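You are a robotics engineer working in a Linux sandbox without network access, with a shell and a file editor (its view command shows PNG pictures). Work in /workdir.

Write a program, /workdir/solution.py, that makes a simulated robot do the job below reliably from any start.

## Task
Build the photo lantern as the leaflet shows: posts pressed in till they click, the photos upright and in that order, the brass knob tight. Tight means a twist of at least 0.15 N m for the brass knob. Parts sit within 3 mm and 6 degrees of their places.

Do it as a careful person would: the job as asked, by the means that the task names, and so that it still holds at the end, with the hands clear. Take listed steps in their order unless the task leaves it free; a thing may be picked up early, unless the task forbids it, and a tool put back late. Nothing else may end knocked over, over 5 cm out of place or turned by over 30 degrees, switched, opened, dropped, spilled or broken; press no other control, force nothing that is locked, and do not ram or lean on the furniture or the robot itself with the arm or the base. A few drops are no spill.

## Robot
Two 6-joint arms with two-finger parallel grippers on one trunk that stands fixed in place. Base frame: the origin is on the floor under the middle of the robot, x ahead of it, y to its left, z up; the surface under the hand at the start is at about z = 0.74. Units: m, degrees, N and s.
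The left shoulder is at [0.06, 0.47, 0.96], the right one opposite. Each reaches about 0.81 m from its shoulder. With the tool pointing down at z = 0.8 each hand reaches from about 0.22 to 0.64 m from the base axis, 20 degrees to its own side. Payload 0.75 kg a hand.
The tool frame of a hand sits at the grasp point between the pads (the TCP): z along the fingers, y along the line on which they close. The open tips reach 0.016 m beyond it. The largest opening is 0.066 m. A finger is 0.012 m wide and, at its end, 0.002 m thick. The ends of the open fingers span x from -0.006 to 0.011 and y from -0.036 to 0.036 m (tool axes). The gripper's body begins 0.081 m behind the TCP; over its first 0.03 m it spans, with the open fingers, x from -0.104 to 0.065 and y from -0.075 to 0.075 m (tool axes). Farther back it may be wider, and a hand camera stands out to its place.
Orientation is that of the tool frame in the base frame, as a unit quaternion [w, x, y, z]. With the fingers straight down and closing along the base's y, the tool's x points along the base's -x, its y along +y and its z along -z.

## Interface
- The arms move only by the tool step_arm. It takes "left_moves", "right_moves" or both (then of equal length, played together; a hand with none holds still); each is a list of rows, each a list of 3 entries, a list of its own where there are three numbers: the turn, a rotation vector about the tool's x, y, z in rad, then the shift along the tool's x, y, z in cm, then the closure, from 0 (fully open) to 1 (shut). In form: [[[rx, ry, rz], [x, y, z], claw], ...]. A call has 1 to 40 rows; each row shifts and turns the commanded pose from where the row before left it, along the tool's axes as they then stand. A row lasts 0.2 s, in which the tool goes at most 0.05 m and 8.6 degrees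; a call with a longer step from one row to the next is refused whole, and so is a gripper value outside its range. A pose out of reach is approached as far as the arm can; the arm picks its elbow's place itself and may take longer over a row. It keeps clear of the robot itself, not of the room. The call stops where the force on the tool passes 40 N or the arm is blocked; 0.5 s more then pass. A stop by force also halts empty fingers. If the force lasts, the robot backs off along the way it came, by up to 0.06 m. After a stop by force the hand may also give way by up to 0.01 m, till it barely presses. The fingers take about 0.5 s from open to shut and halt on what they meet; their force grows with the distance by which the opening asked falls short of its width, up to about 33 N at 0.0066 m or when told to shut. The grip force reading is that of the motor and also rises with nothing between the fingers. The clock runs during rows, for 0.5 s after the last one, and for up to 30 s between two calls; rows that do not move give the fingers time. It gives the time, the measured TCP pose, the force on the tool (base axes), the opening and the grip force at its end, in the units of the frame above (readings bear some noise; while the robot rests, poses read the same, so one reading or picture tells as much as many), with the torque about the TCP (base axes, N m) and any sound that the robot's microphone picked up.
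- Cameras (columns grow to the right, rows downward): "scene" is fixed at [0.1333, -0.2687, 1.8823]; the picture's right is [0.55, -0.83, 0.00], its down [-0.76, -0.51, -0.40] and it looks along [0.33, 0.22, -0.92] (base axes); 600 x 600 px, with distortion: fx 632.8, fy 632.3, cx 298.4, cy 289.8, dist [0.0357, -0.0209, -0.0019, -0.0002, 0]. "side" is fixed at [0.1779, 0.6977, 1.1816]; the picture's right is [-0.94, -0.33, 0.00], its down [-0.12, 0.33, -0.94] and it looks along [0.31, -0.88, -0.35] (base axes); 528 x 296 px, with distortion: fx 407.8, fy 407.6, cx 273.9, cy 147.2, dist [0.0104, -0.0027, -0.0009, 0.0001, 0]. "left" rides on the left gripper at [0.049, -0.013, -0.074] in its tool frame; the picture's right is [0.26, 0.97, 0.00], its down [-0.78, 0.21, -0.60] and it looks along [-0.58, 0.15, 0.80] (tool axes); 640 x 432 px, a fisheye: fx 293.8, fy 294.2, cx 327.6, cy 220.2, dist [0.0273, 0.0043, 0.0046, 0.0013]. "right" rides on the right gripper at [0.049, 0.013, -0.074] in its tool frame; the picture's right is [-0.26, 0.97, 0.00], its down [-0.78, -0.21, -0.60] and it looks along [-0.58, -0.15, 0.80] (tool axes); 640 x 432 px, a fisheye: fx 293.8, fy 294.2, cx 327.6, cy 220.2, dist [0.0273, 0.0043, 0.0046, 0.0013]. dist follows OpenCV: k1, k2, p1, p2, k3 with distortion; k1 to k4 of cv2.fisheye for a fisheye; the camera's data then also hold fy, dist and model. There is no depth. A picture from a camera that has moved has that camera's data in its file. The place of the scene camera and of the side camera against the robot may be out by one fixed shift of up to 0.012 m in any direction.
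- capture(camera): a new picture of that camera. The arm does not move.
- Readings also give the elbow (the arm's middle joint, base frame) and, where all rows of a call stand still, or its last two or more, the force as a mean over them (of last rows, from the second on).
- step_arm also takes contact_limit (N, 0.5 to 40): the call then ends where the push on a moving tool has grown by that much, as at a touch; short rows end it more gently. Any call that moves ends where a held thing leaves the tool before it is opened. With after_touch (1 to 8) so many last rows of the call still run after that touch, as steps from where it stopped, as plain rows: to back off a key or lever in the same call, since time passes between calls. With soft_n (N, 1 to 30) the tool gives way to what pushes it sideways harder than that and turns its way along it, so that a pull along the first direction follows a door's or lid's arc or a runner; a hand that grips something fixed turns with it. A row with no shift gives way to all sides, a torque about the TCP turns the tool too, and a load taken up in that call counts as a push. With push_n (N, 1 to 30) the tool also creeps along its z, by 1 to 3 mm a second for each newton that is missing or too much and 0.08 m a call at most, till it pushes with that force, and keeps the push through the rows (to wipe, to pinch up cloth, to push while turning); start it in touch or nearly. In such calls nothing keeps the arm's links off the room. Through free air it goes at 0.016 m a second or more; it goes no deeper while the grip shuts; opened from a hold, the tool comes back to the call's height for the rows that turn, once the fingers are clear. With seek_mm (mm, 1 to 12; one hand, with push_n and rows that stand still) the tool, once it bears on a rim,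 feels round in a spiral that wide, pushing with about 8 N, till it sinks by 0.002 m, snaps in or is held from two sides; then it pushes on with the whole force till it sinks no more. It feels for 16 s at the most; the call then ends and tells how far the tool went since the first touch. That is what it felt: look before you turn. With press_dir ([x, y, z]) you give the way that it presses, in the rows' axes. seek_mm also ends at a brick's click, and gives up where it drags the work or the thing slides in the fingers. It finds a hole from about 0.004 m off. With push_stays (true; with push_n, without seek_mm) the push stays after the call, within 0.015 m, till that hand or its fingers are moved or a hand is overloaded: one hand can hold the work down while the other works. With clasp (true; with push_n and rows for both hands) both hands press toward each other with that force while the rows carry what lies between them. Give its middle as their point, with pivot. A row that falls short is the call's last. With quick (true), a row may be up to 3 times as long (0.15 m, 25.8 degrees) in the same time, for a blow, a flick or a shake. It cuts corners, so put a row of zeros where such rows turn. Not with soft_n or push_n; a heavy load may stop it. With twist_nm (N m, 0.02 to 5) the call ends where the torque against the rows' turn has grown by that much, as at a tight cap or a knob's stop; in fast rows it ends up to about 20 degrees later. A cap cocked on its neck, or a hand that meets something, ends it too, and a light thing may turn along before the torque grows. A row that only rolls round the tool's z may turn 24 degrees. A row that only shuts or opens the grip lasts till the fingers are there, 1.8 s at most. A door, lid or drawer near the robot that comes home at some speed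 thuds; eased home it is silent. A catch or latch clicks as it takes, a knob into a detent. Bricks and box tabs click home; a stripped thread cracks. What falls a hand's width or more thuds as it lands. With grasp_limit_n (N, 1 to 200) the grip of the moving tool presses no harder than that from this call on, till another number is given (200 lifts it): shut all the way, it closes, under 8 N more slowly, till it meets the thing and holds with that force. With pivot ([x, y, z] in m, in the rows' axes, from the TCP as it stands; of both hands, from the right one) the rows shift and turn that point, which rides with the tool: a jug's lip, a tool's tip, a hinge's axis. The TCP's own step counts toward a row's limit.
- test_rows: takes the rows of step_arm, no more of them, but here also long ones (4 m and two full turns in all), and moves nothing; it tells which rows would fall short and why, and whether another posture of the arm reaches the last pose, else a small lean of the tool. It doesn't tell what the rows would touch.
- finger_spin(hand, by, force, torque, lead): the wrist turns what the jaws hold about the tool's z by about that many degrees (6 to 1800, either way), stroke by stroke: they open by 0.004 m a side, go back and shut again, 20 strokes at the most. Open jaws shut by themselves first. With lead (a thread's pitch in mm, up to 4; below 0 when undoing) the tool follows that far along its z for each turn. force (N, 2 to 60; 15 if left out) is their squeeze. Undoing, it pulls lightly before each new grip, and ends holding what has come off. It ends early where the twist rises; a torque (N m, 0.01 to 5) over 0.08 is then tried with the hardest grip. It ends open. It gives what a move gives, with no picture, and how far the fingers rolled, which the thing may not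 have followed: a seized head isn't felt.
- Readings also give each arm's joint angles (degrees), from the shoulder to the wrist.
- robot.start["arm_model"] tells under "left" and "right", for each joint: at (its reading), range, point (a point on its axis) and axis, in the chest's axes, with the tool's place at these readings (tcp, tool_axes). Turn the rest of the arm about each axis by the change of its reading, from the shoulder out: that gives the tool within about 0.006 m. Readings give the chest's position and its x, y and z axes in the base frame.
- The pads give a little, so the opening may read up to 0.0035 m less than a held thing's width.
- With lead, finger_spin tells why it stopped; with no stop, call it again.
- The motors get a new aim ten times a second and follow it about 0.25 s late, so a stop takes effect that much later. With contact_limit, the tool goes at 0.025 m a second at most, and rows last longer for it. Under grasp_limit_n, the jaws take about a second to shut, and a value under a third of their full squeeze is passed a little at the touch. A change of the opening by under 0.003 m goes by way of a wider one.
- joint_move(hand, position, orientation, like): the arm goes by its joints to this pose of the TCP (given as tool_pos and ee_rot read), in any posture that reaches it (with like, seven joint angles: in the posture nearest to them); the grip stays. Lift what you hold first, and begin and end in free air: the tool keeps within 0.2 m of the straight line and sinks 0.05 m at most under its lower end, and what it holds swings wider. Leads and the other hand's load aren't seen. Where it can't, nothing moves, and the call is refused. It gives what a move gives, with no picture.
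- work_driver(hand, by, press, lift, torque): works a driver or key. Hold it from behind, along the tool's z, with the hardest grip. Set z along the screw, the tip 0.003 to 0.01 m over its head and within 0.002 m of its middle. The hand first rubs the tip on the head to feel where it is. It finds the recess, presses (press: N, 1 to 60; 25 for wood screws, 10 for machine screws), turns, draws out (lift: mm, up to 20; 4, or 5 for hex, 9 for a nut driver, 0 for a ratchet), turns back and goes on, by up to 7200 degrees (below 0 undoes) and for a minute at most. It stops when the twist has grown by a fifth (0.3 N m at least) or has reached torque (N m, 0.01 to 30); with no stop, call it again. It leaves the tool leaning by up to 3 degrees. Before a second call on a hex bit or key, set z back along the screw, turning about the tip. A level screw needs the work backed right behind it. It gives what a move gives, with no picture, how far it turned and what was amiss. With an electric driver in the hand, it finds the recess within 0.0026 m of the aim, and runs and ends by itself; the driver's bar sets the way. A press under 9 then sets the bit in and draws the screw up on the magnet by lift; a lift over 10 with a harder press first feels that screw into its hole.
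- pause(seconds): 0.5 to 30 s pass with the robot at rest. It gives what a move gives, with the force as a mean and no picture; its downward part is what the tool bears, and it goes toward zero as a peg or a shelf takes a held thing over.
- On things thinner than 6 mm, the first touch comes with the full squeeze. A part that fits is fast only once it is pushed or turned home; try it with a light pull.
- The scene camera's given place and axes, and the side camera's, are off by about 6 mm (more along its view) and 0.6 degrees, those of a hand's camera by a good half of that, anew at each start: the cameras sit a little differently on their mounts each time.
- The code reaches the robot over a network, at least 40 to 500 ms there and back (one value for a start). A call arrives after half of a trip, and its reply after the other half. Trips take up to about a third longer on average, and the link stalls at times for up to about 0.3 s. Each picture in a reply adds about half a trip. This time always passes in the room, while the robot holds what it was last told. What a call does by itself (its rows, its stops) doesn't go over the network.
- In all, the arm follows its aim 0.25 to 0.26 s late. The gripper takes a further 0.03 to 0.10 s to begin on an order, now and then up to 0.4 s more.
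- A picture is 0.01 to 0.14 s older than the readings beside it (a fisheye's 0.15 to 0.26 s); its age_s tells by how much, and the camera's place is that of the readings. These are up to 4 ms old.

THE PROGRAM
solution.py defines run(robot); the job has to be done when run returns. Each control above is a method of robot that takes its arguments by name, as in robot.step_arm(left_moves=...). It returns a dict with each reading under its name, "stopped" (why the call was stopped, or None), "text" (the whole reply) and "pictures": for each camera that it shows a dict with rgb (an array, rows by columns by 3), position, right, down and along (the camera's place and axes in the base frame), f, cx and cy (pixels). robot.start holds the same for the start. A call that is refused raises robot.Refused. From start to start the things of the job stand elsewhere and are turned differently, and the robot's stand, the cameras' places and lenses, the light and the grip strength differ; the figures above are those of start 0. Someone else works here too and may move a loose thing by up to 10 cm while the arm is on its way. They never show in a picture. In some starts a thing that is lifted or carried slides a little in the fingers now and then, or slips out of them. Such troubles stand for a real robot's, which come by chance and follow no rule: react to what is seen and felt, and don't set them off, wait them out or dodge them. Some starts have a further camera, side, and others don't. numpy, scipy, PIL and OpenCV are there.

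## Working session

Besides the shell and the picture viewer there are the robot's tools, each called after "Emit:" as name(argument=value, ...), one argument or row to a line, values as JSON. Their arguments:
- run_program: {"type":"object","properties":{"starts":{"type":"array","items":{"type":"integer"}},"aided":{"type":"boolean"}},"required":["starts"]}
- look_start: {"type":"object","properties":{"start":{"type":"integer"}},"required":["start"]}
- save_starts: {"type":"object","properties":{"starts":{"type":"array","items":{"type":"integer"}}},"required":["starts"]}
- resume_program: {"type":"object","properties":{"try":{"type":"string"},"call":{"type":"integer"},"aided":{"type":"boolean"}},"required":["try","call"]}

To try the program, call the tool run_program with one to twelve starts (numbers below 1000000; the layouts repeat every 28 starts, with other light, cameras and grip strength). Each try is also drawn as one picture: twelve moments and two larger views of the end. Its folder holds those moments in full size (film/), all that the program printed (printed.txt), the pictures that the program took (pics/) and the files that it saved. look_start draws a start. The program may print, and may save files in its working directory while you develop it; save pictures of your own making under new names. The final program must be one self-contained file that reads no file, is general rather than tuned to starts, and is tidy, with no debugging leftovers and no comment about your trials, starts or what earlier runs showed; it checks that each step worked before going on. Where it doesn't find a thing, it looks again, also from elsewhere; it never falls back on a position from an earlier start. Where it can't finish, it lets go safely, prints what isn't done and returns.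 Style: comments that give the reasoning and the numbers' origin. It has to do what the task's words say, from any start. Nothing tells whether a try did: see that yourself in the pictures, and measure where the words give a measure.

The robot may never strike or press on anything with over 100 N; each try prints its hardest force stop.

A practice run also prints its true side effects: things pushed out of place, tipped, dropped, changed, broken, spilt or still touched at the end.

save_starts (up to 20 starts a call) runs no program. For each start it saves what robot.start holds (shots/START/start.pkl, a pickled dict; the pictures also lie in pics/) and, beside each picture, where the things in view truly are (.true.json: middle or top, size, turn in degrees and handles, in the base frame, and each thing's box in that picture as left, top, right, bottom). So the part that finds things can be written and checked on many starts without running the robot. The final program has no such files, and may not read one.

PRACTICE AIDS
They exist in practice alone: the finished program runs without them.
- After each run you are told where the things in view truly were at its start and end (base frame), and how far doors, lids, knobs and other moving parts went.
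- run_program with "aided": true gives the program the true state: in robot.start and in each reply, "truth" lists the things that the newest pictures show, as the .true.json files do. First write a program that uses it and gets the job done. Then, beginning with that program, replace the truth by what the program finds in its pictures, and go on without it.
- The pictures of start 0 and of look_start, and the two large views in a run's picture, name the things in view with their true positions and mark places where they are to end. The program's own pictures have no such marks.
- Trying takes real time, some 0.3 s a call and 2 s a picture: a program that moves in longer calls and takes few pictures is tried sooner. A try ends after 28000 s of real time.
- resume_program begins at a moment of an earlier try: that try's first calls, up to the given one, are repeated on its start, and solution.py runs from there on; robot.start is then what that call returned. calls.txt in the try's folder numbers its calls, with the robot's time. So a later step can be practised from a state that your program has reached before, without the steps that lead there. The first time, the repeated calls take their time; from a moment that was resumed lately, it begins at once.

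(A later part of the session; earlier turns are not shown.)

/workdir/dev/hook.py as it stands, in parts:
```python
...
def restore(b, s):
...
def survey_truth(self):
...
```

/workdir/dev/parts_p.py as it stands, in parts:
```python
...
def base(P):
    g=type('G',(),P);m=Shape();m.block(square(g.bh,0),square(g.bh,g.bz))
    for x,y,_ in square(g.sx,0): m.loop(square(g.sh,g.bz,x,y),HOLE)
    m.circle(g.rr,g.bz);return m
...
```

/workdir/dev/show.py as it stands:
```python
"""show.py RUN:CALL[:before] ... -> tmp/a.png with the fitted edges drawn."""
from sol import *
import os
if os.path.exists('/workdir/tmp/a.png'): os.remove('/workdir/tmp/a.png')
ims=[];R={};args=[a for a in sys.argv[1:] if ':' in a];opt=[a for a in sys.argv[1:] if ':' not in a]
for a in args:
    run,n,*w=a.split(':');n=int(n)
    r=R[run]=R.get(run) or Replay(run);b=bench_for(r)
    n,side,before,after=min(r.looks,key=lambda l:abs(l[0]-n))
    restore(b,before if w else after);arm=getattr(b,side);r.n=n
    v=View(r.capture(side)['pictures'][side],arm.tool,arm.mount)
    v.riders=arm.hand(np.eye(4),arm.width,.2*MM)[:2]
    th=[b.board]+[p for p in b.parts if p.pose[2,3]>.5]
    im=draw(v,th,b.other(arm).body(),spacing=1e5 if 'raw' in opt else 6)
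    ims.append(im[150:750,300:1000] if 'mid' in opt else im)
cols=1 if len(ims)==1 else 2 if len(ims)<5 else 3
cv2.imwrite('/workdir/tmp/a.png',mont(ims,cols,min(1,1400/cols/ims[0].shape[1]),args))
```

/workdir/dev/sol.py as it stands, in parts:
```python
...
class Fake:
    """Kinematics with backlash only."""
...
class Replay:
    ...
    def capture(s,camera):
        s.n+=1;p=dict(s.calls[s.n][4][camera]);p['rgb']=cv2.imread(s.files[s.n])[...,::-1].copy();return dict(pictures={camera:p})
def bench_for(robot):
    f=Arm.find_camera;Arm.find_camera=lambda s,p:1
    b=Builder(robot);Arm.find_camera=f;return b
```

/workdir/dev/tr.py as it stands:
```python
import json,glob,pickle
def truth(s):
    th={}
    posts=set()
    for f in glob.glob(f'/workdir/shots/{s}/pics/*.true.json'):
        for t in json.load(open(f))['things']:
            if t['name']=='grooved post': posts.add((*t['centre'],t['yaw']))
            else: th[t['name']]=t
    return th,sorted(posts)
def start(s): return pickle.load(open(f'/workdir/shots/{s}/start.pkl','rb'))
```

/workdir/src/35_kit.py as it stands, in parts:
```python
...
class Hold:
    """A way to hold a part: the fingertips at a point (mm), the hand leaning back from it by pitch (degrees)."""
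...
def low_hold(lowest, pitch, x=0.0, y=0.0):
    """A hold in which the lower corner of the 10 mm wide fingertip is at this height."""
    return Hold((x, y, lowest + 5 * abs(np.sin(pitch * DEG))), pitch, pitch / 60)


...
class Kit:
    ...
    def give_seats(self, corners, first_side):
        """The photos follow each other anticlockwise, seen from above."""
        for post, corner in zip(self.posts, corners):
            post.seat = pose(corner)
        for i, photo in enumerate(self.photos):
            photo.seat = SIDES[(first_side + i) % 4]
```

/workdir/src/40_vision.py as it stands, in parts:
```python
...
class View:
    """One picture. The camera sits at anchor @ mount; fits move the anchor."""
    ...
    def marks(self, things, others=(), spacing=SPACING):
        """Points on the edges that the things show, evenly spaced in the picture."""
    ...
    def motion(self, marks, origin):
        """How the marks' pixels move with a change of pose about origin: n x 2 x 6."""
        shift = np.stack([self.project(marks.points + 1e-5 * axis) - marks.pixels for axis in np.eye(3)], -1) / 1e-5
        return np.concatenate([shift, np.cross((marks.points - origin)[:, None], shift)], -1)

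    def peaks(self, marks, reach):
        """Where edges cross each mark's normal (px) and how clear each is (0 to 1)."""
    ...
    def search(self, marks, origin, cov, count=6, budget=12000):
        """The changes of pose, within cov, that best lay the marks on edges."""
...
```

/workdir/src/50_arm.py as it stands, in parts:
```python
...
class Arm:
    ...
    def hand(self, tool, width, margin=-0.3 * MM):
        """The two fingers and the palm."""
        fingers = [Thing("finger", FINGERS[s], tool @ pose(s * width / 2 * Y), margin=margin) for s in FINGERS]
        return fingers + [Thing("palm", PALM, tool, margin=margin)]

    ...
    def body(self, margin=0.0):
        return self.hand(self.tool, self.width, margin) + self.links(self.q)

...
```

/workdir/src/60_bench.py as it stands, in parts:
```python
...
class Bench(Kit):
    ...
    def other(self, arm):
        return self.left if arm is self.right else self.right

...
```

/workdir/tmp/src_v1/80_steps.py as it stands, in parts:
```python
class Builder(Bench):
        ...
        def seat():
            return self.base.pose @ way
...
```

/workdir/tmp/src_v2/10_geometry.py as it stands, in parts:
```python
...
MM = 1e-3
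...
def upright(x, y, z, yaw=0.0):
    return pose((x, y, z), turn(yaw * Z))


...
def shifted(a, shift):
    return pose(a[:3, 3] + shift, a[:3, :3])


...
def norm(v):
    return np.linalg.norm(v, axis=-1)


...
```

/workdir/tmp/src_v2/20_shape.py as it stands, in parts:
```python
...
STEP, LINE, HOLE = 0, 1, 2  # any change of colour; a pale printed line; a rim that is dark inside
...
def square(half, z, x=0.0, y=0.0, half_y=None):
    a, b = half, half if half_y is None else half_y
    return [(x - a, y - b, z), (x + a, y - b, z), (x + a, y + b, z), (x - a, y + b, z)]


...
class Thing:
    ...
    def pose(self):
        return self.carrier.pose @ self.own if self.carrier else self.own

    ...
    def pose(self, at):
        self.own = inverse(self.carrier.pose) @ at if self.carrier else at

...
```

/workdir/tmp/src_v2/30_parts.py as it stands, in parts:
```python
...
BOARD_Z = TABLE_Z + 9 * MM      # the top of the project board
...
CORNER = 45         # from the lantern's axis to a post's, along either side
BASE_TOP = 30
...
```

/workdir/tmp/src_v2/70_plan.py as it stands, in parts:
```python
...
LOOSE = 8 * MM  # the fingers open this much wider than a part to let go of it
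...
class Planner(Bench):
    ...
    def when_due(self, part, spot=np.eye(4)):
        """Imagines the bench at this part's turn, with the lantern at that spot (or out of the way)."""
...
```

View /workdir/runs/018_start15/film.png

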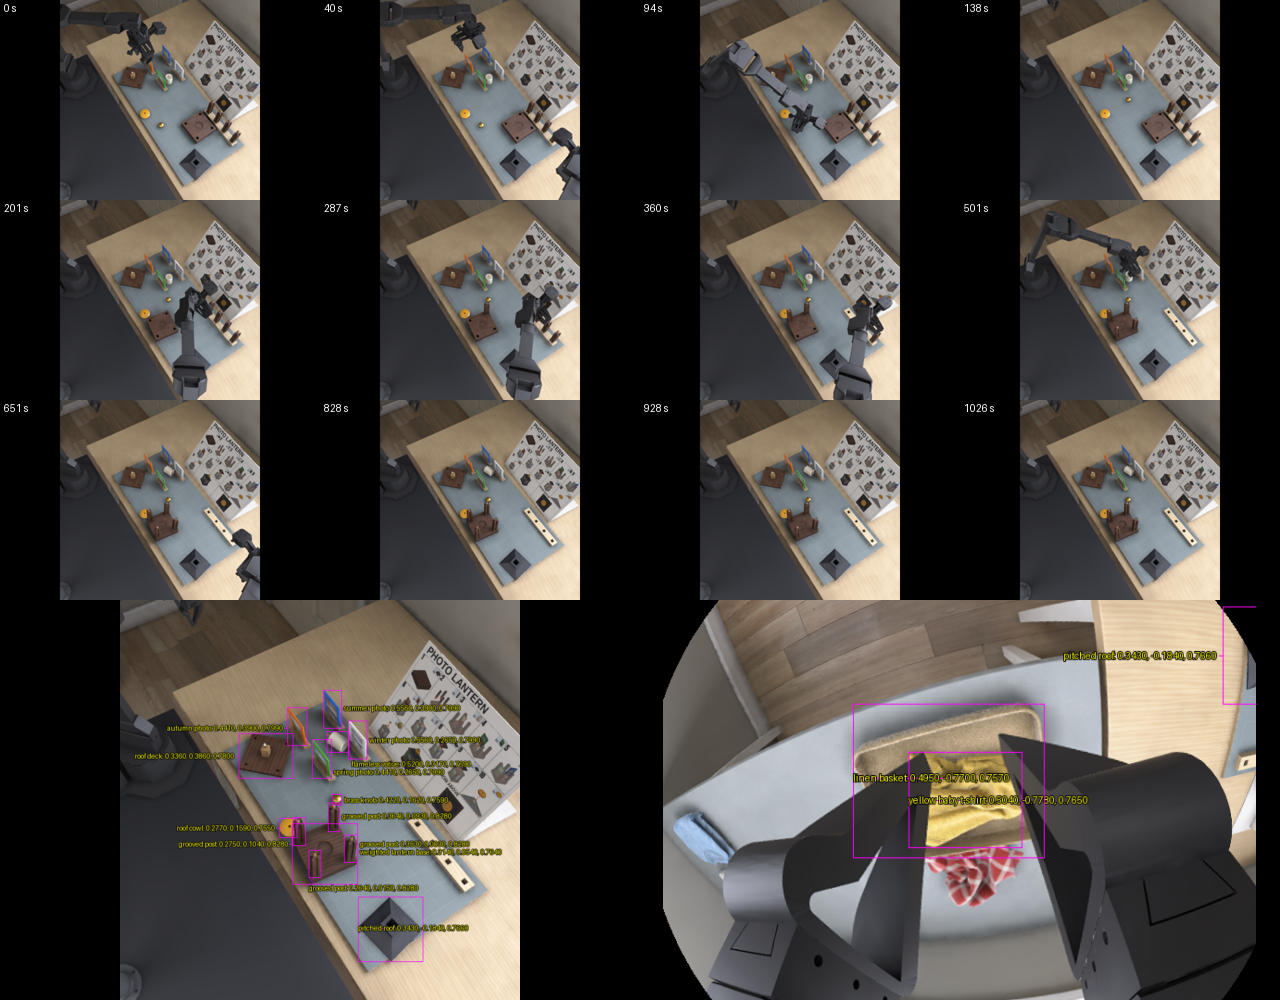

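```bash
cd /workdir && sed -n 1,178p src/30_parts.py | grep -v '^$'
```

```text
# ---------------------------------------------------------------------------
# The kit and the hand. Sizes are in millimetres, measured in close-up pictures.
# A part's origin lies under its middle, on the face that it rests on when built in.
# ---------------------------------------------------------------------------
TABLE_Z = 0.74                  # m, as the task says
BOARD_Z = TABLE_Z + 9 * MM      # the top of the project board
BOARD_HALF = (174.3, 349.5)
RACK_PLACES = [(135, y, 13.8) for y in (-125, -185, -245, -305)]
STAND_PLACES = [(x, y, 0) for x in (25.2, 140.2) for y in (150, 275)]
CORNER = 45         # from the lantern's axis to a post's, along either side
BASE_TOP = 30
RECESS_FLOOR = 25
TENON = 13          # a post's square foot
POST_TOP = 102
PEG_TOP = 111
DECK_TOP = 10
BLOCK_TOP = 43
STUD_TOP = 62
ROOF_TOP = 34
COWL_TOP = 12
def board_shape():
    shape = Shape()
    shape.loop(square(BOARD_HALF[0], 0, half_y=BOARD_HALF[1]), pitch=2)
    for x in range(-150, 151, 50):
        shape.line((x, -325, 0), (x, 325, 0), LINE, 2)
    for y in range(-325, 326, 50):
        shape.line((-150, y, 0), (150, y, 0), LINE, 2)
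    shape.block(square(16, 0, 135, -215, 110), square(16, 13.7, 135, -215, 110))
    for x, y, _ in STAND_PLACES:
        shape.block(square(11, 0, x, y, 46), square(11, 13.7, x, y, 46))
    return shape
def leaflet_shape():
    """A card that leans back on a foot."""
    shape = Shape()
    front = [(-95, -210, 10), (-95, 210, 10), (60, 210, 265), (60, -210, 265)]
    shape.loop(front, pitch=3)
    shape.solid(front + square(97, 0, half_y=210))
    return shape
def base_shape():
    shape = Shape()
    shape.block(square(60, 0), square(60, BASE_TOP))
    for x, y, _ in square(CORNER, 0):
        shape.loop(square(6, BASE_TOP, x, y), HOLE)
    shape.circle(21, BASE_TOP)
    return shape
def post_shape():
    shape = Shape()
    half, groove, core = 9.9, 2.7, 5.4
    outline = []
    for quarter in range(4):
        axes = turn(quarter * 90 * DEG * Z)
        outline += [axes @ (x, y, 0) for x, y in
                    ((half, -groove), (core, -groove), (core, groove), (half, groove), (half, half))]
        shape.solid([axes @ corner for corner in itertools.product((groove, half), (groove, half), (0, POST_TOP))])
        for foot in (outline[-5], outline[-2], outline[-1]):
            shape.line(foot, foot + POST_TOP * Z)
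    shape.solid(square(core, 0) + square(core, POST_TOP))
    shape.loop(outline)
    shape.loop([corner + POST_TOP * Z for corner in outline])
    shape.cone(3, POST_TOP, 3, 108)
    shape.cone(3, 108, 1.9, PEG_TOP)
    shape.circle(1.9, PEG_TOP)
    shape.block(square(5.6, 0.3 - TENON), square(5.6, 0))
    return shape
def photo_shape():
    shape = Shape()
    shape.block(square(2, 0, half_y=39), square(2, 100, half_y=39))
    for x in (-2, 2):  # the picture is printed on both faces
        shape.loop([(x, -26.4, 12.4), (x, 26.4, 12.4), (x, 26.4, 87.6), (x, -26.4, 87.6)])
    return shape
def votive_shape():
    shape = Shape()
    shape.cone(19.9, 0, 19.9, 47.5)
    shape.circle(19.9, 0)
    shape.circle(19.9, 47.5)
    shape.cone(2, 47, 3.8, 53)
    shape.cone(3.8, 53, 0.8, 66)
    return shape
def deck_shape():
    shape = Shape()
    shape.block(square(60, 0), square(60, DECK_TOP - 0.3))
    for x, y, _ in square(CORNER, 0):
        shape.circle(3.5, DECK_TOP - 0.3, x, y, HOLE)
    shape.block(square(10, DECK_TOP), square(10, 41))
    shape.solid(square(10, 41) + square(8.7, BLOCK_TOP))
    shape.loop(square(8.7, BLOCK_TOP))
    shape.cone(2.9, BLOCK_TOP, 2.9, STUD_TOP)
    shape.circle(2.9, STUD_TOP)
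    return shape
def roof_shape():
    shape = Shape()
    shape.block(square(52, 0), square(52, 3))
    shape.block(square(19, 22), square(19, ROOF_TOP))
    for a, b in zip(square(52, 3), square(19, 22)):
        shape.line(a, b)
    shape.solid(square(52, 3) + square(19, 22))
    shape.loop(square(10.6, ROOF_TOP), HOLE)
    return shape
def cowl_shape():
    shape = Shape()
    shape.cone(25.9, 0, 25.9, 7.9)
    shape.cone(25.9, 7.9, 3.3, COWL_TOP)
    shape.circle(25.9, 0)
    shape.circle(25.9, 7.9)
    shape.circle(3.3, COWL_TOP, kind=HOLE)
    return shape
def knob_shape():
    shape = Shape()
    shape.cone(12.8, 0, 12.8, 14.7)
    shape.cone(12.8, 14.7, 9, 18)
    shape.cone(9, 18, 3, 21)
    shape.circle(12.8, 0)
    shape.circle(12.8, 14.7)
    return shape
def finger_shape(side):
    """In the tool's axes, with y counted from the finger's tip outward."""
    def points(*rows):
        return [(x, side * y, z) for x, y, z in rows]
    shape = Shape()
    near, far, back = (9, 0, 16), (-1, 0, 16), (9, 1.5, 16)
    near_root, far_root, back_root = (19.2, 6.1, -38.5), (-25.2, 6.5, -53), (19.6, 24.4, -37)
    window = (3.7, 1.6, 1.9), (-16, 6.8, -55)
    for edge in ((near, far), (near, near_root), (far, far_root), (back, back_root), window):
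        shape.line(*points(*edge))
    shape.solid(points(near, far, back, (-1, 1.5, 16), near_root, far_root, back_root, (-25.2, 26, -53),
                       (-22, 8, -60), (20, 8, -60), (20, 28, -60)))
    knuckle = ((20, -38), (26, -42), (28.5, -47), (27.5, -53), (21, -59))
    shape.solid(points(*[(x, y, z) for x, z in knuckle for y in (7, 13 - z / 4)]))
    shape.solid(points(*itertools.product((-34, 21), (7.5, 28), (-54, -85))))
    return shape
def palm_shape():
    """The gripper's body, its camera, the bracket opposite and the wrist, within the task's bounds."""
    shape = Shape()
    shape.solid(square(32, -81, half_y=75) + square(32, -111, half_y=75))
    shape.solid(square(15, -66, 47, 0, 28) + square(17, -81, 49, 0, 28) + square(17, -104, 49, 0, 28))
    shape.solid(square(36, -88, -68, 0, 28) + square(36, -150, -68, 0, 28))
    shape.solid(ring(42, -111, sides=8) + ring(42, -240, sides=8))
    return shape
def link_shape():
    """The upper arm or the forearm, along z."""
    shape = Shape()
    shape.solid(ring(48, -40, sides=6) + ring(48, 330, sides=6))
    return shape
FINGERS = {side: finger_shape(side) for side in (-1, 1)}
PALM, LINK = palm_shape(), link_shape()
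```

```bash
cd /workdir/runs && awk '/PART white/{p=1} p' 018_start13/log.txt | grep -v travel | sed 's/  */ /g' | cut -c1-150 | head -32; echo; awk '/PART white/{p=1} p' 018_start8/log.txt | grep -v travel | sed 's/  */ /g' | cut -c1-150 | head -50
```

```text
PART white photo 1.32
TAKE white photo ('left', 31) 411
 #413 t921 look l [-0.6 0.1 -2.3] [-0. 0.1 0.1] 0.57 WHI=0.63/102 0.8s
 #417 t928 look l [-0.2 -0.9 0.4] [-0. -0. -0.] 0.58 WHI=0.60/186 0.8s
 width 0.0029
 #425 t943 look l [0.2 0.4 2. ] [-0. -0.2 0.2] WHI=0.67/151 0.54 0.8s
BRING white photo 0.27 0.0
 #428 t952 look l [0.9 0.5 1.6] [ 0.2 0. -0.1] WHI=0.61/138 0.53 BAS=0.59/359 1.4s SLID [0.6 0.2 4.4] [-0.3 -1.6 -0.1]
 #432 t960 look l [0. 0.2 0.4] [-0.1 0. -0. ] WHI=0.60/139 0.52 BAS=0.59/420 1.1s
 #435 settled True [ -0.1 -0.4 103.4] [-0.1 0. -0.1] [-1.2 2.9 -0.6] 
 #436 sink 100.4 [ -1.6 0.9 100.4] [ 0.1 0.3 -0.2] [ 0.6 -1.2 5.1] 
 #437 sink 97.4 [-2.1 -1.4 99.7] [-0.2 0.5 -0.1] [ 0.6 -1.4 6.4] 
 #438 sink 94.4 [-1.6 -6.7 98.5] [-1.4 0.6 0.2] [ 4.6 -4. 12.8] 
 #440 t974 look l [-0.1 -0.4 -0.1] [-0. 0.1 -0. ] WHI=0.55/140 0.53 BAS=0.60/430 1.1s
 #443 settled True [ -0.1 -0.3 103.5] [-0.1 -0. -0.1] [ 4.4 -5.7 0.8] 
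 #444 sink 100.5 [ -0.5 -1.3 100.2] [-0.1 0.2 -0. ] [0.2 0.2 5.2] 
 #445 sink 97.2 [-1.4 -3. 99.9] [-0.5 0.3 -0.4] [1.5 0.3 7.6] 
 #447 t986 look l [-0. -0.3 0.3] [ 0. 0. -0.] WHI=0.59/142 0.53 BAS=0.61/414 1.1s
 #453 settled True [ -0.1 -0. 104.4] [ 0.3 0.1 -0. ] [ 0.7 -0.1 -2.5] 
 #454 sink 101.0 [ -0.3 -0.4 103. ] [0.2 0.2 0.1] [ 2.5 -3.9 0.5] 
 #455 sink 98.0 [ -1.1 -0.4 101. ] [-0.2 0.4 0.1] [ 2. -1. 5.1] 
 #456 sink 95.0 [ -1.8 -1.9 100.5] [-0.6 0.4 0. ] [ 2.1 -1.8 10. ] 
 #458 t1005 look l [0.2 0. 0.3] [-0.1 0. -0.1] WHI=0.56/142 0.53 BAS=0.59/429 1.1s
 #459 settled True [ 0.4 -1.5 104.8] [0.2 0.2 0.3] [ 0.6 2.1 -2.4] 
 #460 sink 101.0 [ -0.4 -0.8 102.2] [-0. 0. -0.] [ 0.6 -0.5 1. ] 
 #461 sink 98.0 [ -0.3 -0.5 100.8] [-0.1 0.1 -0. ] [ 3.7 -5.8 1.1] 
 #462 sink 95.0 [ -0.4 -1. 101. ] [-0.5 0.5 -0.2] [-0.2 2.2 6.1] 
 #463 sink 92.0 [ -1.5 -3. 100.2] [-0.8 0.7 -0.4] [ 2.5 -2.4 10.2] 
 #465 t1018 look l [-0. -0.2 -0.1] [ 0. 0.1 -0.1] WHI=0.63/142 0.51 boa:0.40/668 BAS=0.58/425 1.2s
 #467 settled True [ 1.3 -1. 104.4] [-0.1 0.1 -0.1] [ 3.7 -5. -0.8] 
 #468 sink 101.0 [ -0.5 -0.3 103.2] [ 0. 0.3 -0.1] [0.6 0.7 1. ] 
 #469 sink 98.0 [ -0.5 -0.4 100.8] [ 0. 0.3 -0.1] [ 1.5 -1.2 5.8] 

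PART white photo 1.2
TAKE white photo ('left', 31) 386
 #388 t808 look l [-0.4 0.2 -0. ] [ 0.1 -0.1 -0. ] 0.58 WHI=0.65/79 1.0s
 #391 t814 look l [ 0.3 -0.5 0.6] [-0. -0.1 -0.1] 0.59 pos:0.28/34 WHI=0.63/141 1.0s
 width 0.003
 #398 t825 look l [-0.1 0.1 0.9] [ 0. 0. -0.] WHI=0.70/153 0.59 0.9s
BRING white photo 0.67 0.0
 #401 t834 look l [-0.5 -0.1 -0.5] [ 0. 0. -0.] WHI=0.61/77 0.57 BAS=0.65/414 1.3s SLID [-5.8 -1.6 9.5] [-1.9 -9. -0.5]
 #409 t850 look l [0.2 0.1 0.4] [ 0. -0. -0.1] WHI=0.54/89 0.58 BAS=0.65/556 1.2s
 #418 settled False [ -1.2 0.8 104.8] [ 0.1 0.1 -0. ] [-2.4 4.2 -1.9] 
 #419 sink 101.0 [ -0.1 -1.4 101.7] [-0. -0.1 -0.1] [ 4.1 -9.2 2.2] 
 #420 sink 98.0 [ -1. -1.7 101.2] [-0.1 0.1 -0.1] [ 3.9 -8. 1.9] 
 #421 sink 95.0 [-1.6 -1.8 99.3] [-0.2 0.3 -0.4] [ 3.8 -8.5 3.7] 
 #422 sink 92.0 [-1.8 -2.3 99.6] [-0.7 0.7 -0.1] [ 4.4 -7.1 2.8] 
 #424 t872 look l [ 0.2 -0.1 0. ] [-0.1 0.1 0.1] WHI=0.53/93 0.58 pos:0.40/83 BAS=0.63/564 1.2s
 #433 settled False [ -0.6 -1.2 111.6] [-0.3 0.4 0.3] [-0.1 0.5 -0.9] 
 #434 sink 101.0 [-0.6 0.2 98.8] [-0.1 0.1 -0.1] [ 4.2 -8.4 1.1] 
 #435 sink 95.8 [-1.1 -0. 98.8] [-0.3 0.4 -0.2] [ 3.1 -8.4 3.8] 
 #436 sink 92.8 [-0.7 -2.4 98.1] [-0.6 0.4 -0.1] [-1.7 3. 5.1] 
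 #437 sink 89.8 [-1.4 -6.3 97.2] [-1.3 0.5 -0.1] [0.4 1.9 8.9] 
 #439 t896 look l [-0.1 -0. 0.1] [ 0. -0. -0.] WHI=0.55/91 0.57 BAS=0.64/576 1.2s
 #442 settled True [ 0.4 0.3 103.6] [ 0.2 -0.3 0.1] [-4.7 8. -4. ] 
 #443 sink 100.6 [ -1.4 -1.1 102.8] [-0. 0. -0.2] [ 4.7 -9.1 2.2] 
 #444 sink 97.6 [-1.1 -0.5 99.2] [ 0. 0. -0.2] [ 4.3 -9.3 1.9] 
 #445 sink 94.6 [-1.2 -0.1 97.7] [-0. 0.2 -0.3] [ 4.7 -8.8 2. ] 
 #446 sink 91.6 [-3. -1.4 97.5] [-0.3 0.8 0.1] [ 3. -9.3 3.7] 
 #447 sink 88.6 [-4.1 -0.8 93. ] [-0.4 0.9 0.1] [ 0.2 -1.6 -0.1] 
 #448 sink 77.9 [-5.2 -1.6 90.6] [-0.8 1.5 0. ] [ 1.9 -7. 4.6] 
 #450 t912 look l [-0.3 -0.1 0.3] [-0.1 -0. 0. ] WHI=0.48/83 0.56 BAS=0.63/631 1.2s SLID [ 2.7 -0.3 -0.6] [0.1 1.8 0.3]
 #452 sink 75.5 [-5.2 -6.9 87.9] [-1.4 1.4 -0.1] [ 2.7 -1.1 11. ] 
 #453 sink 60.5 [ -6.2 -13.7 86.2] [-2.4 2.2 0.3] [ 4.5 -2.8 16.5] 
 #455 t925 look l [ 0.1 0.1 -0.4] [ 0. -0. -0.] WHI=0.47/89 0.57 pos:0.35/89 pos:0.19/29 BAS=0.62/575 1.2s
 #457 sink 72.3 [ -3.7 -11. 85.5] [-1.5 1.7 0.7] [ 6.1 -7.2 13.6] 
 #458 sink 57.3 [ -4.8 -17. 84. ] [-2.7 2.4 0.6] [ 6.6 -3.6 16.4] 
 #460 t937 look l [ 0.1 -0.3 0.7] [-0.1 -0.1 0. ] WHI=0.49/86 0.55 pos:0.37/80 pos:0.20/33 BAS=0.61/560 1.2s
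TROUBLE 461 fit the white photo the white photo sticks
 #465 t947 look l [ 0.1 -0.2 0.5] [-0.1 -0. 0. ] WHI=0.51/88 0.57 pos:0.39/41 pos:0.18/29 0.9s
BRING white photo 0.25 0.0
 #468 t955 look l [-0.4 0.1 -0.4] [ 0.1 -0. -0.1] WHI=0.56/88 0.57 0.8s
 #471 t960 look l [-0.5 0.1 0.2] [-0. 0.1 0.1] WHI=0.51/82 0.58 0.8s
 #479 settled True [ 1.6 0.3 15.3] [ 0.1 -0.1 -0.1] [ 9.7 -2. -0.7] 
 #480 sink 12.0 [-1.2 -1.1 8.8] [-0.2 0.2 -0. ] [-1.5 1. 1.4] 
 #481 sink 5.6 [ 2.1 -1.4 5.5] [-0.3 -0.4 0.2] [-1.8 0. 1.1] 
 #482 sink 2.7 [-1. 0.1 1.4] [0. 0.2 0.1] [-6.1 1.8 -0.5] 
 #483 sink -1.7 [-1.4 0.3 -3.7] [0. 0.2 0. ] [-3.6 1.4 2.6] 
 #484 sink -6.9 [-0.5 -0.5 -4.1] [-0.2 -0. 0.2] [-2. 0.9 5.2] 
 #485 sink -9.9 [ 0.8 -3.9 -5. ] [-0.7 -0.4 0.2] [ 3.1 -1.3 8.8] 
 #489 t989 look l [-0.2 0.3 0.2] [-0. 0.1 0.1] 0.56 WHI=0.51/68 0.9s
PART white photo 1.19
TAKE white photo ('left', 31) 490
```

```bash
cd /workdir/dev && export OMP_NUM_THREADS=1 && python3 show.py 018_start13:425 018_start13:440 018_start8:398 018_start8:409
```

```text
(no output)
```

View /workdir/tmp/a.png

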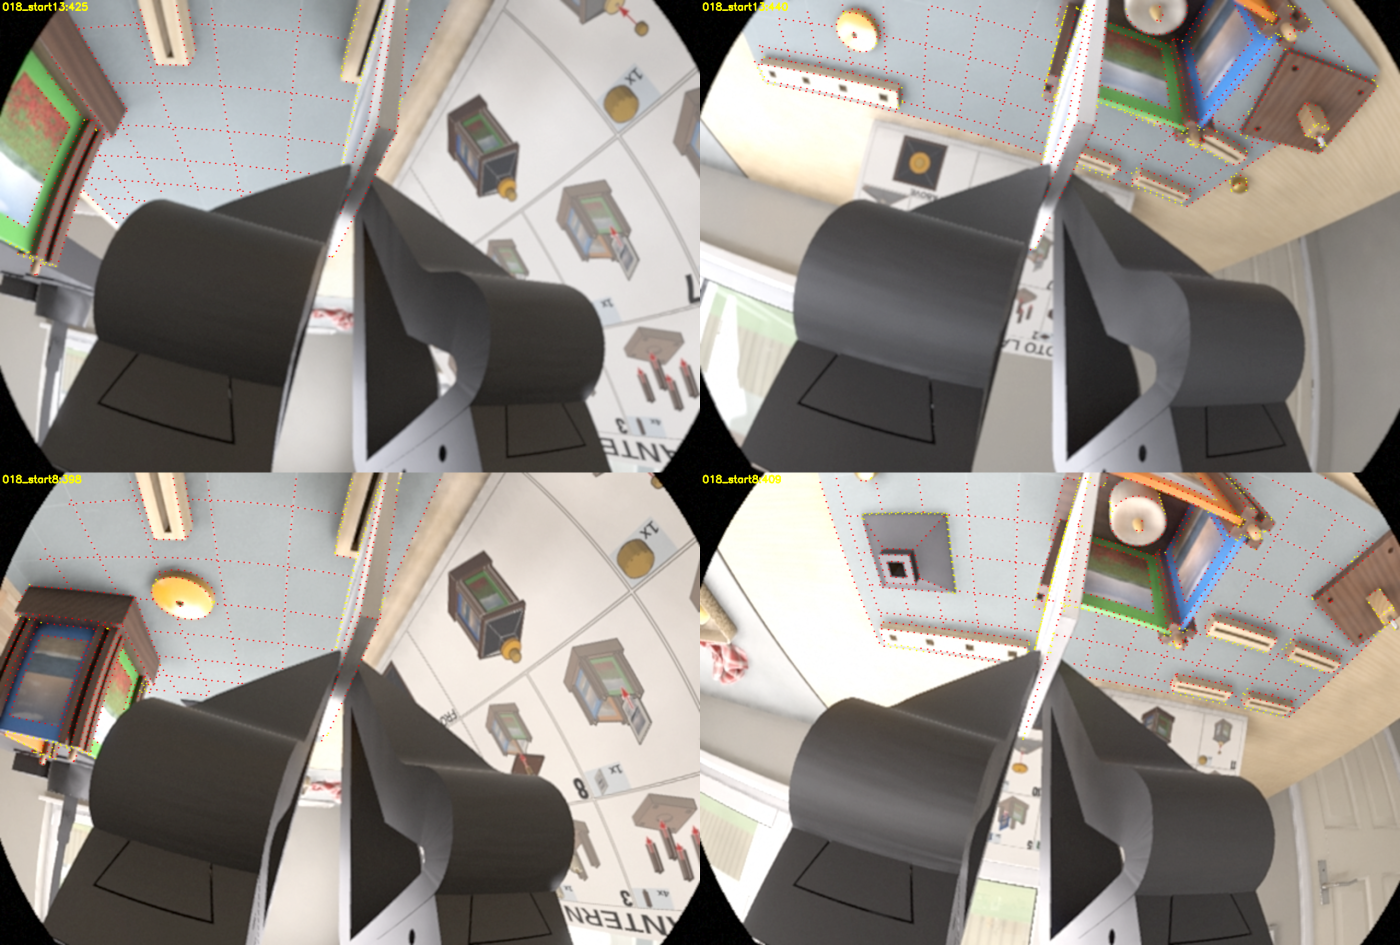

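```bash
cd /workdir/dev && export OMP_NUM_THREADS=1 && python3 show.py 018_start13:571 018_start13:590 && awk '/TROUBLE 564/{p=1} p' ../runs/018_start13/log.txt | grep -v travel | sed 's/  */ /g' | cut -c1-150 | head -8; python3 - <<'EOF'
import glob,re,numpy as np
for f in sorted(glob.glob('/workdir/runs/018*/log.txt')):
    v=[]
    for l in open(f):
        if 'TROUBLE' in l and 'photo' in l: break
        m=re.search(r'look [lr] \[.*?\] \[.*?\] (?:[A-Z]+=\S+ )?(\d\.\d\d) ',l)
        if m: v.append((float(m[1]),l.split()[0]))
    print(f.split('/')[-2],sorted(v)[:7])
EOF
```

```text
TROUBLE 564 fit the white photo the white photo doesn't go in
 #568 t1192 look l [-0.4 0. 0.7] [-0.1 -0.1 0. ] WHI=0.61/149 0.50 1.1s SLID [-0.3 -0.2 -2.3] [-0.1 10.2 0.3]
BRING white photo 0.47 0.0
 #573 t1207 look l [-0.1 -0.1 -0.1] [-0.1 0.1 0.1] WHI=0.67/149 0.28 boa:0.24/515 1.2s
 #571 t1207 look l [-0.3 -0.1 -0.6] [-0.1 0. 0.1] WHI=0.67/149 0.28 boa:0.24/515 2.2s
TROUBLE 574 fit the white photo the left hand's picture doesn't show what it should
 #580 t1220 look l [-0. -0.1 1.7] [-0.1 -0.1 -0. ] WHI=0.68/148 0.31 boa:0.26/492 1.2s
 #578 t1220 look l [ 0.1 -0.5 3.5] [-0.1 -0.2 -0. ] WHI=0.68/148 0.31 boa:0.26/492 2.4s
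018_start11 [(0.44, '#14'), (0.48, '#587'), (0.49, '#11'), (0.49, '#8'), (0.51, '#569'), (0.53, '#505'), (0.54, '#409')]
018_start12 [(0.38, '#11'), (0.41, '#14'), (0.43, '#489'), (0.46, '#472'), (0.47, '#468'), (0.48, '#325'), (0.48, '#5')]
018_start13 [(0.4, '#10'), (0.4, '#13'), (0.4, '#30'), (0.41, '#27'), (0.41, '#4'), (0.45, '#20'), (0.45, '#42')]
018_start14 [(0.44, '#10'), (0.45, '#13'), (0.46, '#314'), (0.46, '#363'), (0.48, '#4'), (0.48, '#511'), (0.49, '#447')]
018_start15 [(0.36, '#307'), (0.36, '#343'), (0.37, '#271'), (0.38, '#378'), (0.39, '#236'), (0.44, '#10'), (0.46, '#230')]
018_start16 [(0.45, '#14'), (0.52, '#11'), (0.53, '#8'), (0.55, '#371'), (0.55, '#394'), (0.56, '#316'), (0.56, '#378')]
018_start2 [(0.43, '#13'), (0.45, '#474'), (0.46, '#10'), (0.47, '#477'), (0.48, '#304'), (0.48, '#390'), (0.48, '#494')]
018_start3 [(0.31, '#609'), (0.31, '#611'), (0.31, '#615'), (0.31, '#617'), (0.34, '#589'), (0.34, '#601'), (0.34, '#605')]
018_start5 [(0.46, '#12'), (0.52, '#343'), (0.52, '#9'), (0.53, '#601'), (0.53, '#632'), (0.54, '#539'), (0.54, '#542')]
018_start8 [(0.47, '#13'), (0.53, '#10'), (0.54, '#52'), (0.55, '#460'), (0.56, '#346'), (0.56, '#450'), (0.56, '#55')]
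```

View /workdir/tmp/a.png

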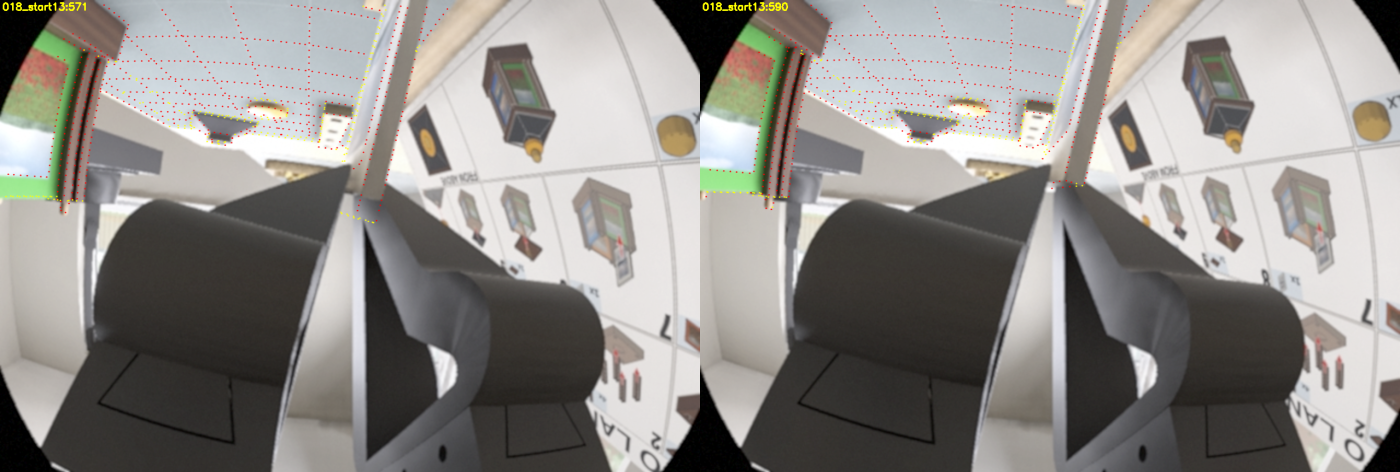

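```bash
cd /workdir/dev && export OMP_NUM_THREADS=1 && cat > ../tmp/t.py <<'EOF'
from sol import *
edges=[0,.2,.3,.4,.5,.6,.8,1,1.3,1.8,9]
print(edges)
for run in ['018_start13','018_start15','018_start3','018_start12','018_start8']:
    r=Replay(run);b=bench_for(r);W=[];M=[]
    for n,side,before,after in r.looks[:60:3]:
        restore(b,after);arm=getattr(b,side);r.n=n
        v=View(r.capture(side)['pictures'][side],arm.tool,arm.mount);v.riders=arm.hand(np.eye(4),arm.width,1.2*MM)[:2]
        m=v.marks([b.board],[p for p in b.parts if p.pose[2,3]>.5]+b.other(arm).body())
        if len(m.points)<5: continue
        pl,cl=v.peaks(m,3);met=(cl*np.exp(-.5*(pl/.8)**2)).sum(1)
        J=np.einsum('ij,ijk->ik',m.across,v.motion(m,np.zeros(3)))[:,:2]
        k=(m.kind==LINE)&(m.weight>.5);W+=list(norm(J)[k]*MM);M+=list(met[k])
    W=np.array(W);M=np.array(M)
    print(run,' '.join('%.2f/%d'%(M[(W>a)&(W<=c)].mean(),((W>a)&(W<=c)).sum()) for a,c in zip(edges,edges[1:])))
EOF
PYTHONPATH=. python3 ../tmp/t.py; sed -n 1,126p ../src/20_shape.py | grep -v '^$' | sed -n 1,125p
```

```text
# ---------------------------------------------------------------------------
# Shapes: the edges that a thing shows in a picture, and convex solids that
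# hide edges and that the hands have to keep clear of. Built in millimetres.
# ---------------------------------------------------------------------------
STEP, LINE, HOLE = 0, 1, 2  # any change of colour; a pale printed line; a rim that is dark inside
class Solid:
    def __init__(self, corners):
        self.corners = np.asarray(corners, float)
        hull = ConvexHull(self.corners)
        self.planes = np.unique(hull.equations.round(6), axis=0)
        self.middle = (self.corners.min(0) + self.corners.max(0)) / 2
        self.radius = norm(self.corners - self.middle).max()
        ends = self.corners[np.c_[hull.simplices.ravel(), np.roll(hull.simplices, 1, 1).ravel()]]
        self.skin = np.concatenate([np.linspace(a, b, int(norm(b - a) / (8 * MM)) + 2) for a, b in ends])
    def hides(self, eye, points, margin):
        """Which of the lines of sight from eye to points pass through the solid, grown by margin."""
        outside = self.planes[:, :3] @ eye + self.planes[:, 3] - margin
        rate = (points - eye) @ self.planes[:, :3].T + 1e-12
        cross = -outside / rate
        enter = np.where(rate < 0, cross, 0).max(1)
        leave = np.where(rate > 0, cross, 1).min(1)
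        return np.maximum(enter, 0) < np.minimum(leave, 1)
    def clearance(self, points):
        """Distance to the farthest face plane: never more than the true distance."""
        return (points @ self.planes[:, :3].T + self.planes[:, 3]).max(-1)
def square(half, z, x=0.0, y=0.0, half_y=None):
    a, b = half, half if half_y is None else half_y
    return [(x - a, y - b, z), (x + a, y - b, z), (x + a, y + b, z), (x - a, y + b, z)]
def ring(radius, z, x=0.0, y=0.0, sides=24):
    a = np.arange(sides) * 2 * np.pi / sides
    return list(np.c_[x + radius * np.cos(a), y + radius * np.sin(a), np.full(sides, z)])
class Shape:
    def __init__(self):
        # A row of edges: point (3), direction (3), length stood for, kind, number of the edge.
        self.edges = np.zeros((0, 9))
        self.cones = []
        self.solids = []
    def _edge(self, points, directions, length, kind):
        number = self.edges[-1, 8] + 1 if len(self.edges) else 0
        rest = np.tile([length * MM, kind, number], (len(points), 1))
        self.edges = np.r_[self.edges, np.c_[points * MM, directions, rest]]
    def line(self, a, b, kind=STEP, pitch=1.0):
        a, b = np.array(a, float), np.array(b, float)
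        length = norm(b - a)
        n = max(2, round(length / pitch))
        share = (np.arange(n)[:, None] + 0.5) / n
        self._edge(a + share * (b - a), np.tile((b - a) / length, (n, 1)), length / n, kind)
    def loop(self, corners, kind=STEP, pitch=1.0):
        for a, b in zip(corners, corners[1:] + corners[:1]):
            self.line(a, b, kind, pitch)
    def circle(self, radius, z, x=0.0, y=0.0, kind=STEP):
        n = max(16, round(2 * np.pi * radius))
        points = np.array(ring(radius, z, x, y, n))
        self._edge(points, np.cross(Z, points - (x, y, z)) / radius, 2 * np.pi * radius / n, kind)
    def solid(self, corners):
        self.solids.append(Solid(np.array(corners) * MM))
    def block(self, foot, top, pitch=1.0):
        """A solid between two outlines, with all its edges."""
        self.loop(foot, pitch=pitch)
        self.loop(top, pitch=pitch)
        for a, b in zip(foot, top):
            self.line(a, b, pitch=pitch)
        self.solid(foot + top)
    def cone(self, r0, z0, r1, z1):
        """A round piece on the z axis. Its outline depends on where it is seen from."""
        self.cones.append(np.array([r0, z0, r1, z1]) * MM)
        self.solid(ring(r0, z0) + ring(r1, z1))
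    def skin(self):
        """Points all over the solids, thinned out to one in 4 mm; corners come first."""
        points = np.concatenate([s.corners for s in self.solids] + [s.skin for s in self.solids])
        return points[np.unique(np.floor(points / (4 * MM)), axis=0, return_index=True)[1]]
    def box(self):
        return self.skin.min(0), self.skin.max(0)
    def core(self):
        """Points well inside: from whichever side, their pixels show the thing's colour."""
        low, high = self.box
        points = np.random.default_rng(0).uniform(low, high, (4000, 3))
        depth = -np.min([s.clearance(points) for s in self.solids], 0)
        return points[depth > min(0.4 * depth.max(), 3 * MM)][:40]
    def clearance(self, points, enough):
        points = points[((points > self.box[0] - enough) & (points < self.box[1] + enough)).all(1)]
        return min(s.clearance(points).min(initial=enough) for s in self.solids) if len(points) else enough
    def seen_from(self, eye):
        """All edge rows, with the outlines of the round pieces for this eye."""
        rows = [self.edges]
        x, y, z = eye
        for r0, z0, r1, z1 in self.cones:
            ratio = (r0 + (r1 - r0) * (z - z0) / (z1 - z0)) / (np.hypot(x, y) + 1e-9)
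            for side in (-1, 1) if abs(ratio) < 1 else ():
                angle = np.arctan2(y, x) + side * np.arccos(ratio)
                out = np.array([np.cos(angle), np.sin(angle), 0])
                a, b = r0 * out + z0 * Z, r1 * out + z1 * Z
                n = max(1, round(norm(b - a) / MM))
                rest = np.r_[(b - a) / norm(b - a), norm(b - a) / n, STEP, 5000 + side]
                rows.append(np.c_[a + (np.arange(n)[:, None] + 0.5) / n * (b - a), np.tile(rest, (n, 1))])
        return np.concatenate(rows)Traceback (most recent call last):
  File "/workdir/dev/../tmp/t.py", line 1, in <module>
    from sol import *
  File "/workdir/dev/sol.py", line 4, in <module>
    from mont import mont,zoom
  File "/workdir/dev/mont.py", line 1, in <module>
    import cv2,sys,numpy as np
ModuleNotFoundError: No module named 'cv2'
```

```bash
cd /workdir/dev && export OMP_NUM_THREADS=1 && cp ../tmp/t.py t.py && python3 t.py 2>&1 | grep -v Warn
```

```text
[0, 0.2, 0.3, 0.4, 0.5, 0.6, 0.8, 1, 1.3, 1.8, 9]
018_start13 0.01/221 0.05/395 0.08/382 0.13/597 0.16/612 0.25/1463 0.32/996 0.45/1080 0.49/1322 0.55/331
018_start15 0.04/154 0.05/358 0.08/441 0.19/622 0.31/958 0.42/1822 0.41/769 0.62/1007 0.70/1467 0.76/440
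018_start3 0.03/106 0.04/201 0.08/256 0.14/519 0.22/714 0.33/1684 0.39/1085 0.54/1135 0.65/1116 0.72/297
018_start12 0.02/99 0.03/205 0.07/236 0.10/474 0.18/603 0.22/1559 0.35/1558 0.52/1660 0.60/1550 0.73/435
018_start8 0.02/136 0.05/269 0.12/291 0.22/424 0.28/511 0.38/1359 0.51/1136 0.67/1571 0.75/1177 0.76/308
```

```bash
cd /workdir && cp -r src tmp/src_v3 && cat src/10_geometry.py | grep -v '^$' && cat dev/tk.py | head -30
```

```text
import contextlib
import functools
import itertools
import cv2
import numpy as np
from scipy.spatial import ConvexHull, cKDTree
from scipy.spatial.transform import Rotation
MM = 1e-3
DEG = np.pi / 180
X, Y, Z = np.eye(3)
# ---------------------------------------------------------------------------
# Rigid motions. Poses are 4 x 4 matrices; a small change of a pose is six
# numbers: a shift and a turn about the pose's own origin, in the outer axes.
# ---------------------------------------------------------------------------
def turn(vector):
    """The rotation matrix of a rotation vector."""
    return cv2.Rodrigues(np.asarray(vector, float))[0]
def turn_vector(matrix):
    return Rotation.from_matrix(matrix).as_rotvec()
def pose(place=(0, 0, 0), axes=np.eye(3)):
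    out = np.eye(4)
    out[:3, :3], out[:3, 3] = axes, place
    return out
def upright(x, y, z, yaw=0.0):
    return pose((x, y, z), turn(yaw * Z))
def inverse(a):
    return pose(-a[:3, :3].T @ a[:3, 3], a[:3, :3].T)
def carry(a, points):
    return points @ a[:3, :3].T + a[:3, 3]
def nudged(a, change):
    return pose(a[:3, 3] + change[:3], turn(change[3:]) @ a[:3, :3])
def shifted(a, shift):
    return pose(a[:3, 3] + shift, a[:3, :3])
def gap(a, b):
    """The change that takes pose b to pose a."""
    return np.r_[a[:3, 3] - b[:3, 3], turn_vector(a[:3, :3] @ b[:3, :3].T)]
def yaw_of(a):
    return np.arctan2(a[1, 0] - a[0, 1], a[0, 0] + a[1, 1])
def tilt_of(a):
    return np.arccos(np.clip(a[2, 2], -1, 1))
def wrap(angle, period=2 * np.pi):
    return (angle + period / 2) % period - period / 2
def norm(v):
    return np.linalg.norm(v, axis=-1)
def spread(mm, degrees):
    """A pose covariance from standard deviations (one number, or one an axis)."""
    return np.diag(np.r_[np.ones(3) * mm * MM, np.ones(3) * degrees * DEG] ** 2)
def both(axes):
    """Turns the shift and the turn of a change into other axes."""
    return np.kron(np.eye(2), axes)
def turned_cov(cov, axes):
    return both(axes) @ cov @ both(axes).T
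from sol import *
run,name,lo,hi=sys.argv[1],sys.argv[2],int(sys.argv[3]),int(sys.argv[4]);side=sys.argv[5] if len(sys.argv)>5 else 'right'
r=Replay(run)
for n in range(lo,hi+1):
    if n not in r.calls: break
    _,nm,k,o,_=r.calls[n]
    t=[(x['centre'],x['yaw'],x['tilt']) for x in o.get('truth') or [] if name in x['name']]
    print(n,nm,t,o.get(side+'_tool_pos'),o.get(side+'_contact_force'),o.get(side+'_torque'),o.get(side+'_width'),[l[:150] for l in o.get('text','').split('\n') if not l.startswith(('left','right','chest','t:','truth'))] if nm!='capture' else '')
```

```bash
cd /workdir/dev && export OMP_NUM_THREADS=1 && cat > t.py <<'EOF'
from sol import *
r=Fake(4);b=bench_for(r);survey_truth(b);b.base.pose=upright(.36,-.02,BOARD_Z)
b.give_seats(np.array(square(CORNER, BASE_TOP)) * MM,0)
def room(part,h):
    with b.when_due(part,b.base.pose):
        t=b.base.pose@part.seat@h.tool
        return '%4.1f'%(1000*min(b.room(b.right,at,part.width+LOOSE,(part,),.015) for at in (t,t@pose(-.05*Z),t@pose(-.025*Z),shifted(t,.02*Z))))
for low in (39,34,30,26):
    print('votive',low,[room(b.votive,low_hold(low,p,x)) for p in (-3,0,3,5,8) for x in (0,1)])
for z in (88,82,76,72):
    print('photo',z,[room(b.photos[3],Hold((0,y,z),p,0,90)) for p in (10,17,24,31,38,45) for y in (0,6)])
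EOF
python3 t.py | tr -d "',"; grep -h "TAKE .* photo" ../runs/01[58]*/log.txt | awk '{print $5}' | sort | uniq -c | tr '\n' ' '
```

```text
votive 39 [ 0.2 -0.8  2.0  2.0  4.2  4.1  5.1  5.5  2.1  3.1]
votive 34 [-4.5 -4.4 -2.9 -3.0  0.8 -0.2  3.3  2.3  2.1  3.1]
votive 30 [-7.0 -8.0 -2.9 -3.9  0.8 -0.2  3.3  2.3  2.1  2.8]
votive 26 [-7.2 -8.2 -2.9 -3.9  0.8 -0.2  3.3  2.3  0.8  1.6]
photo 88 [15.0 15.0 14.3 15.0 11.5 15.0 11.3 13.0  7.8  9.1  3.4  4.9]
photo 82 [15.0 15.0 13.6 15.0 10.4 14.0  7.0 10.5  3.1  7.3  0.2  1.8]
photo 76 [15.0 15.0 12.0 14.7  8.0 11.1  4.1  7.0  0.6  2.4 -2.0  0.9]
photo 72 [13.6 15.0 10.7 14.3  6.9  9.5  1.5  5.3  0.3  1.5 -4.1 -1.5]
     17 10)      19 17)       2 24)      17 31)      11 38) 
```

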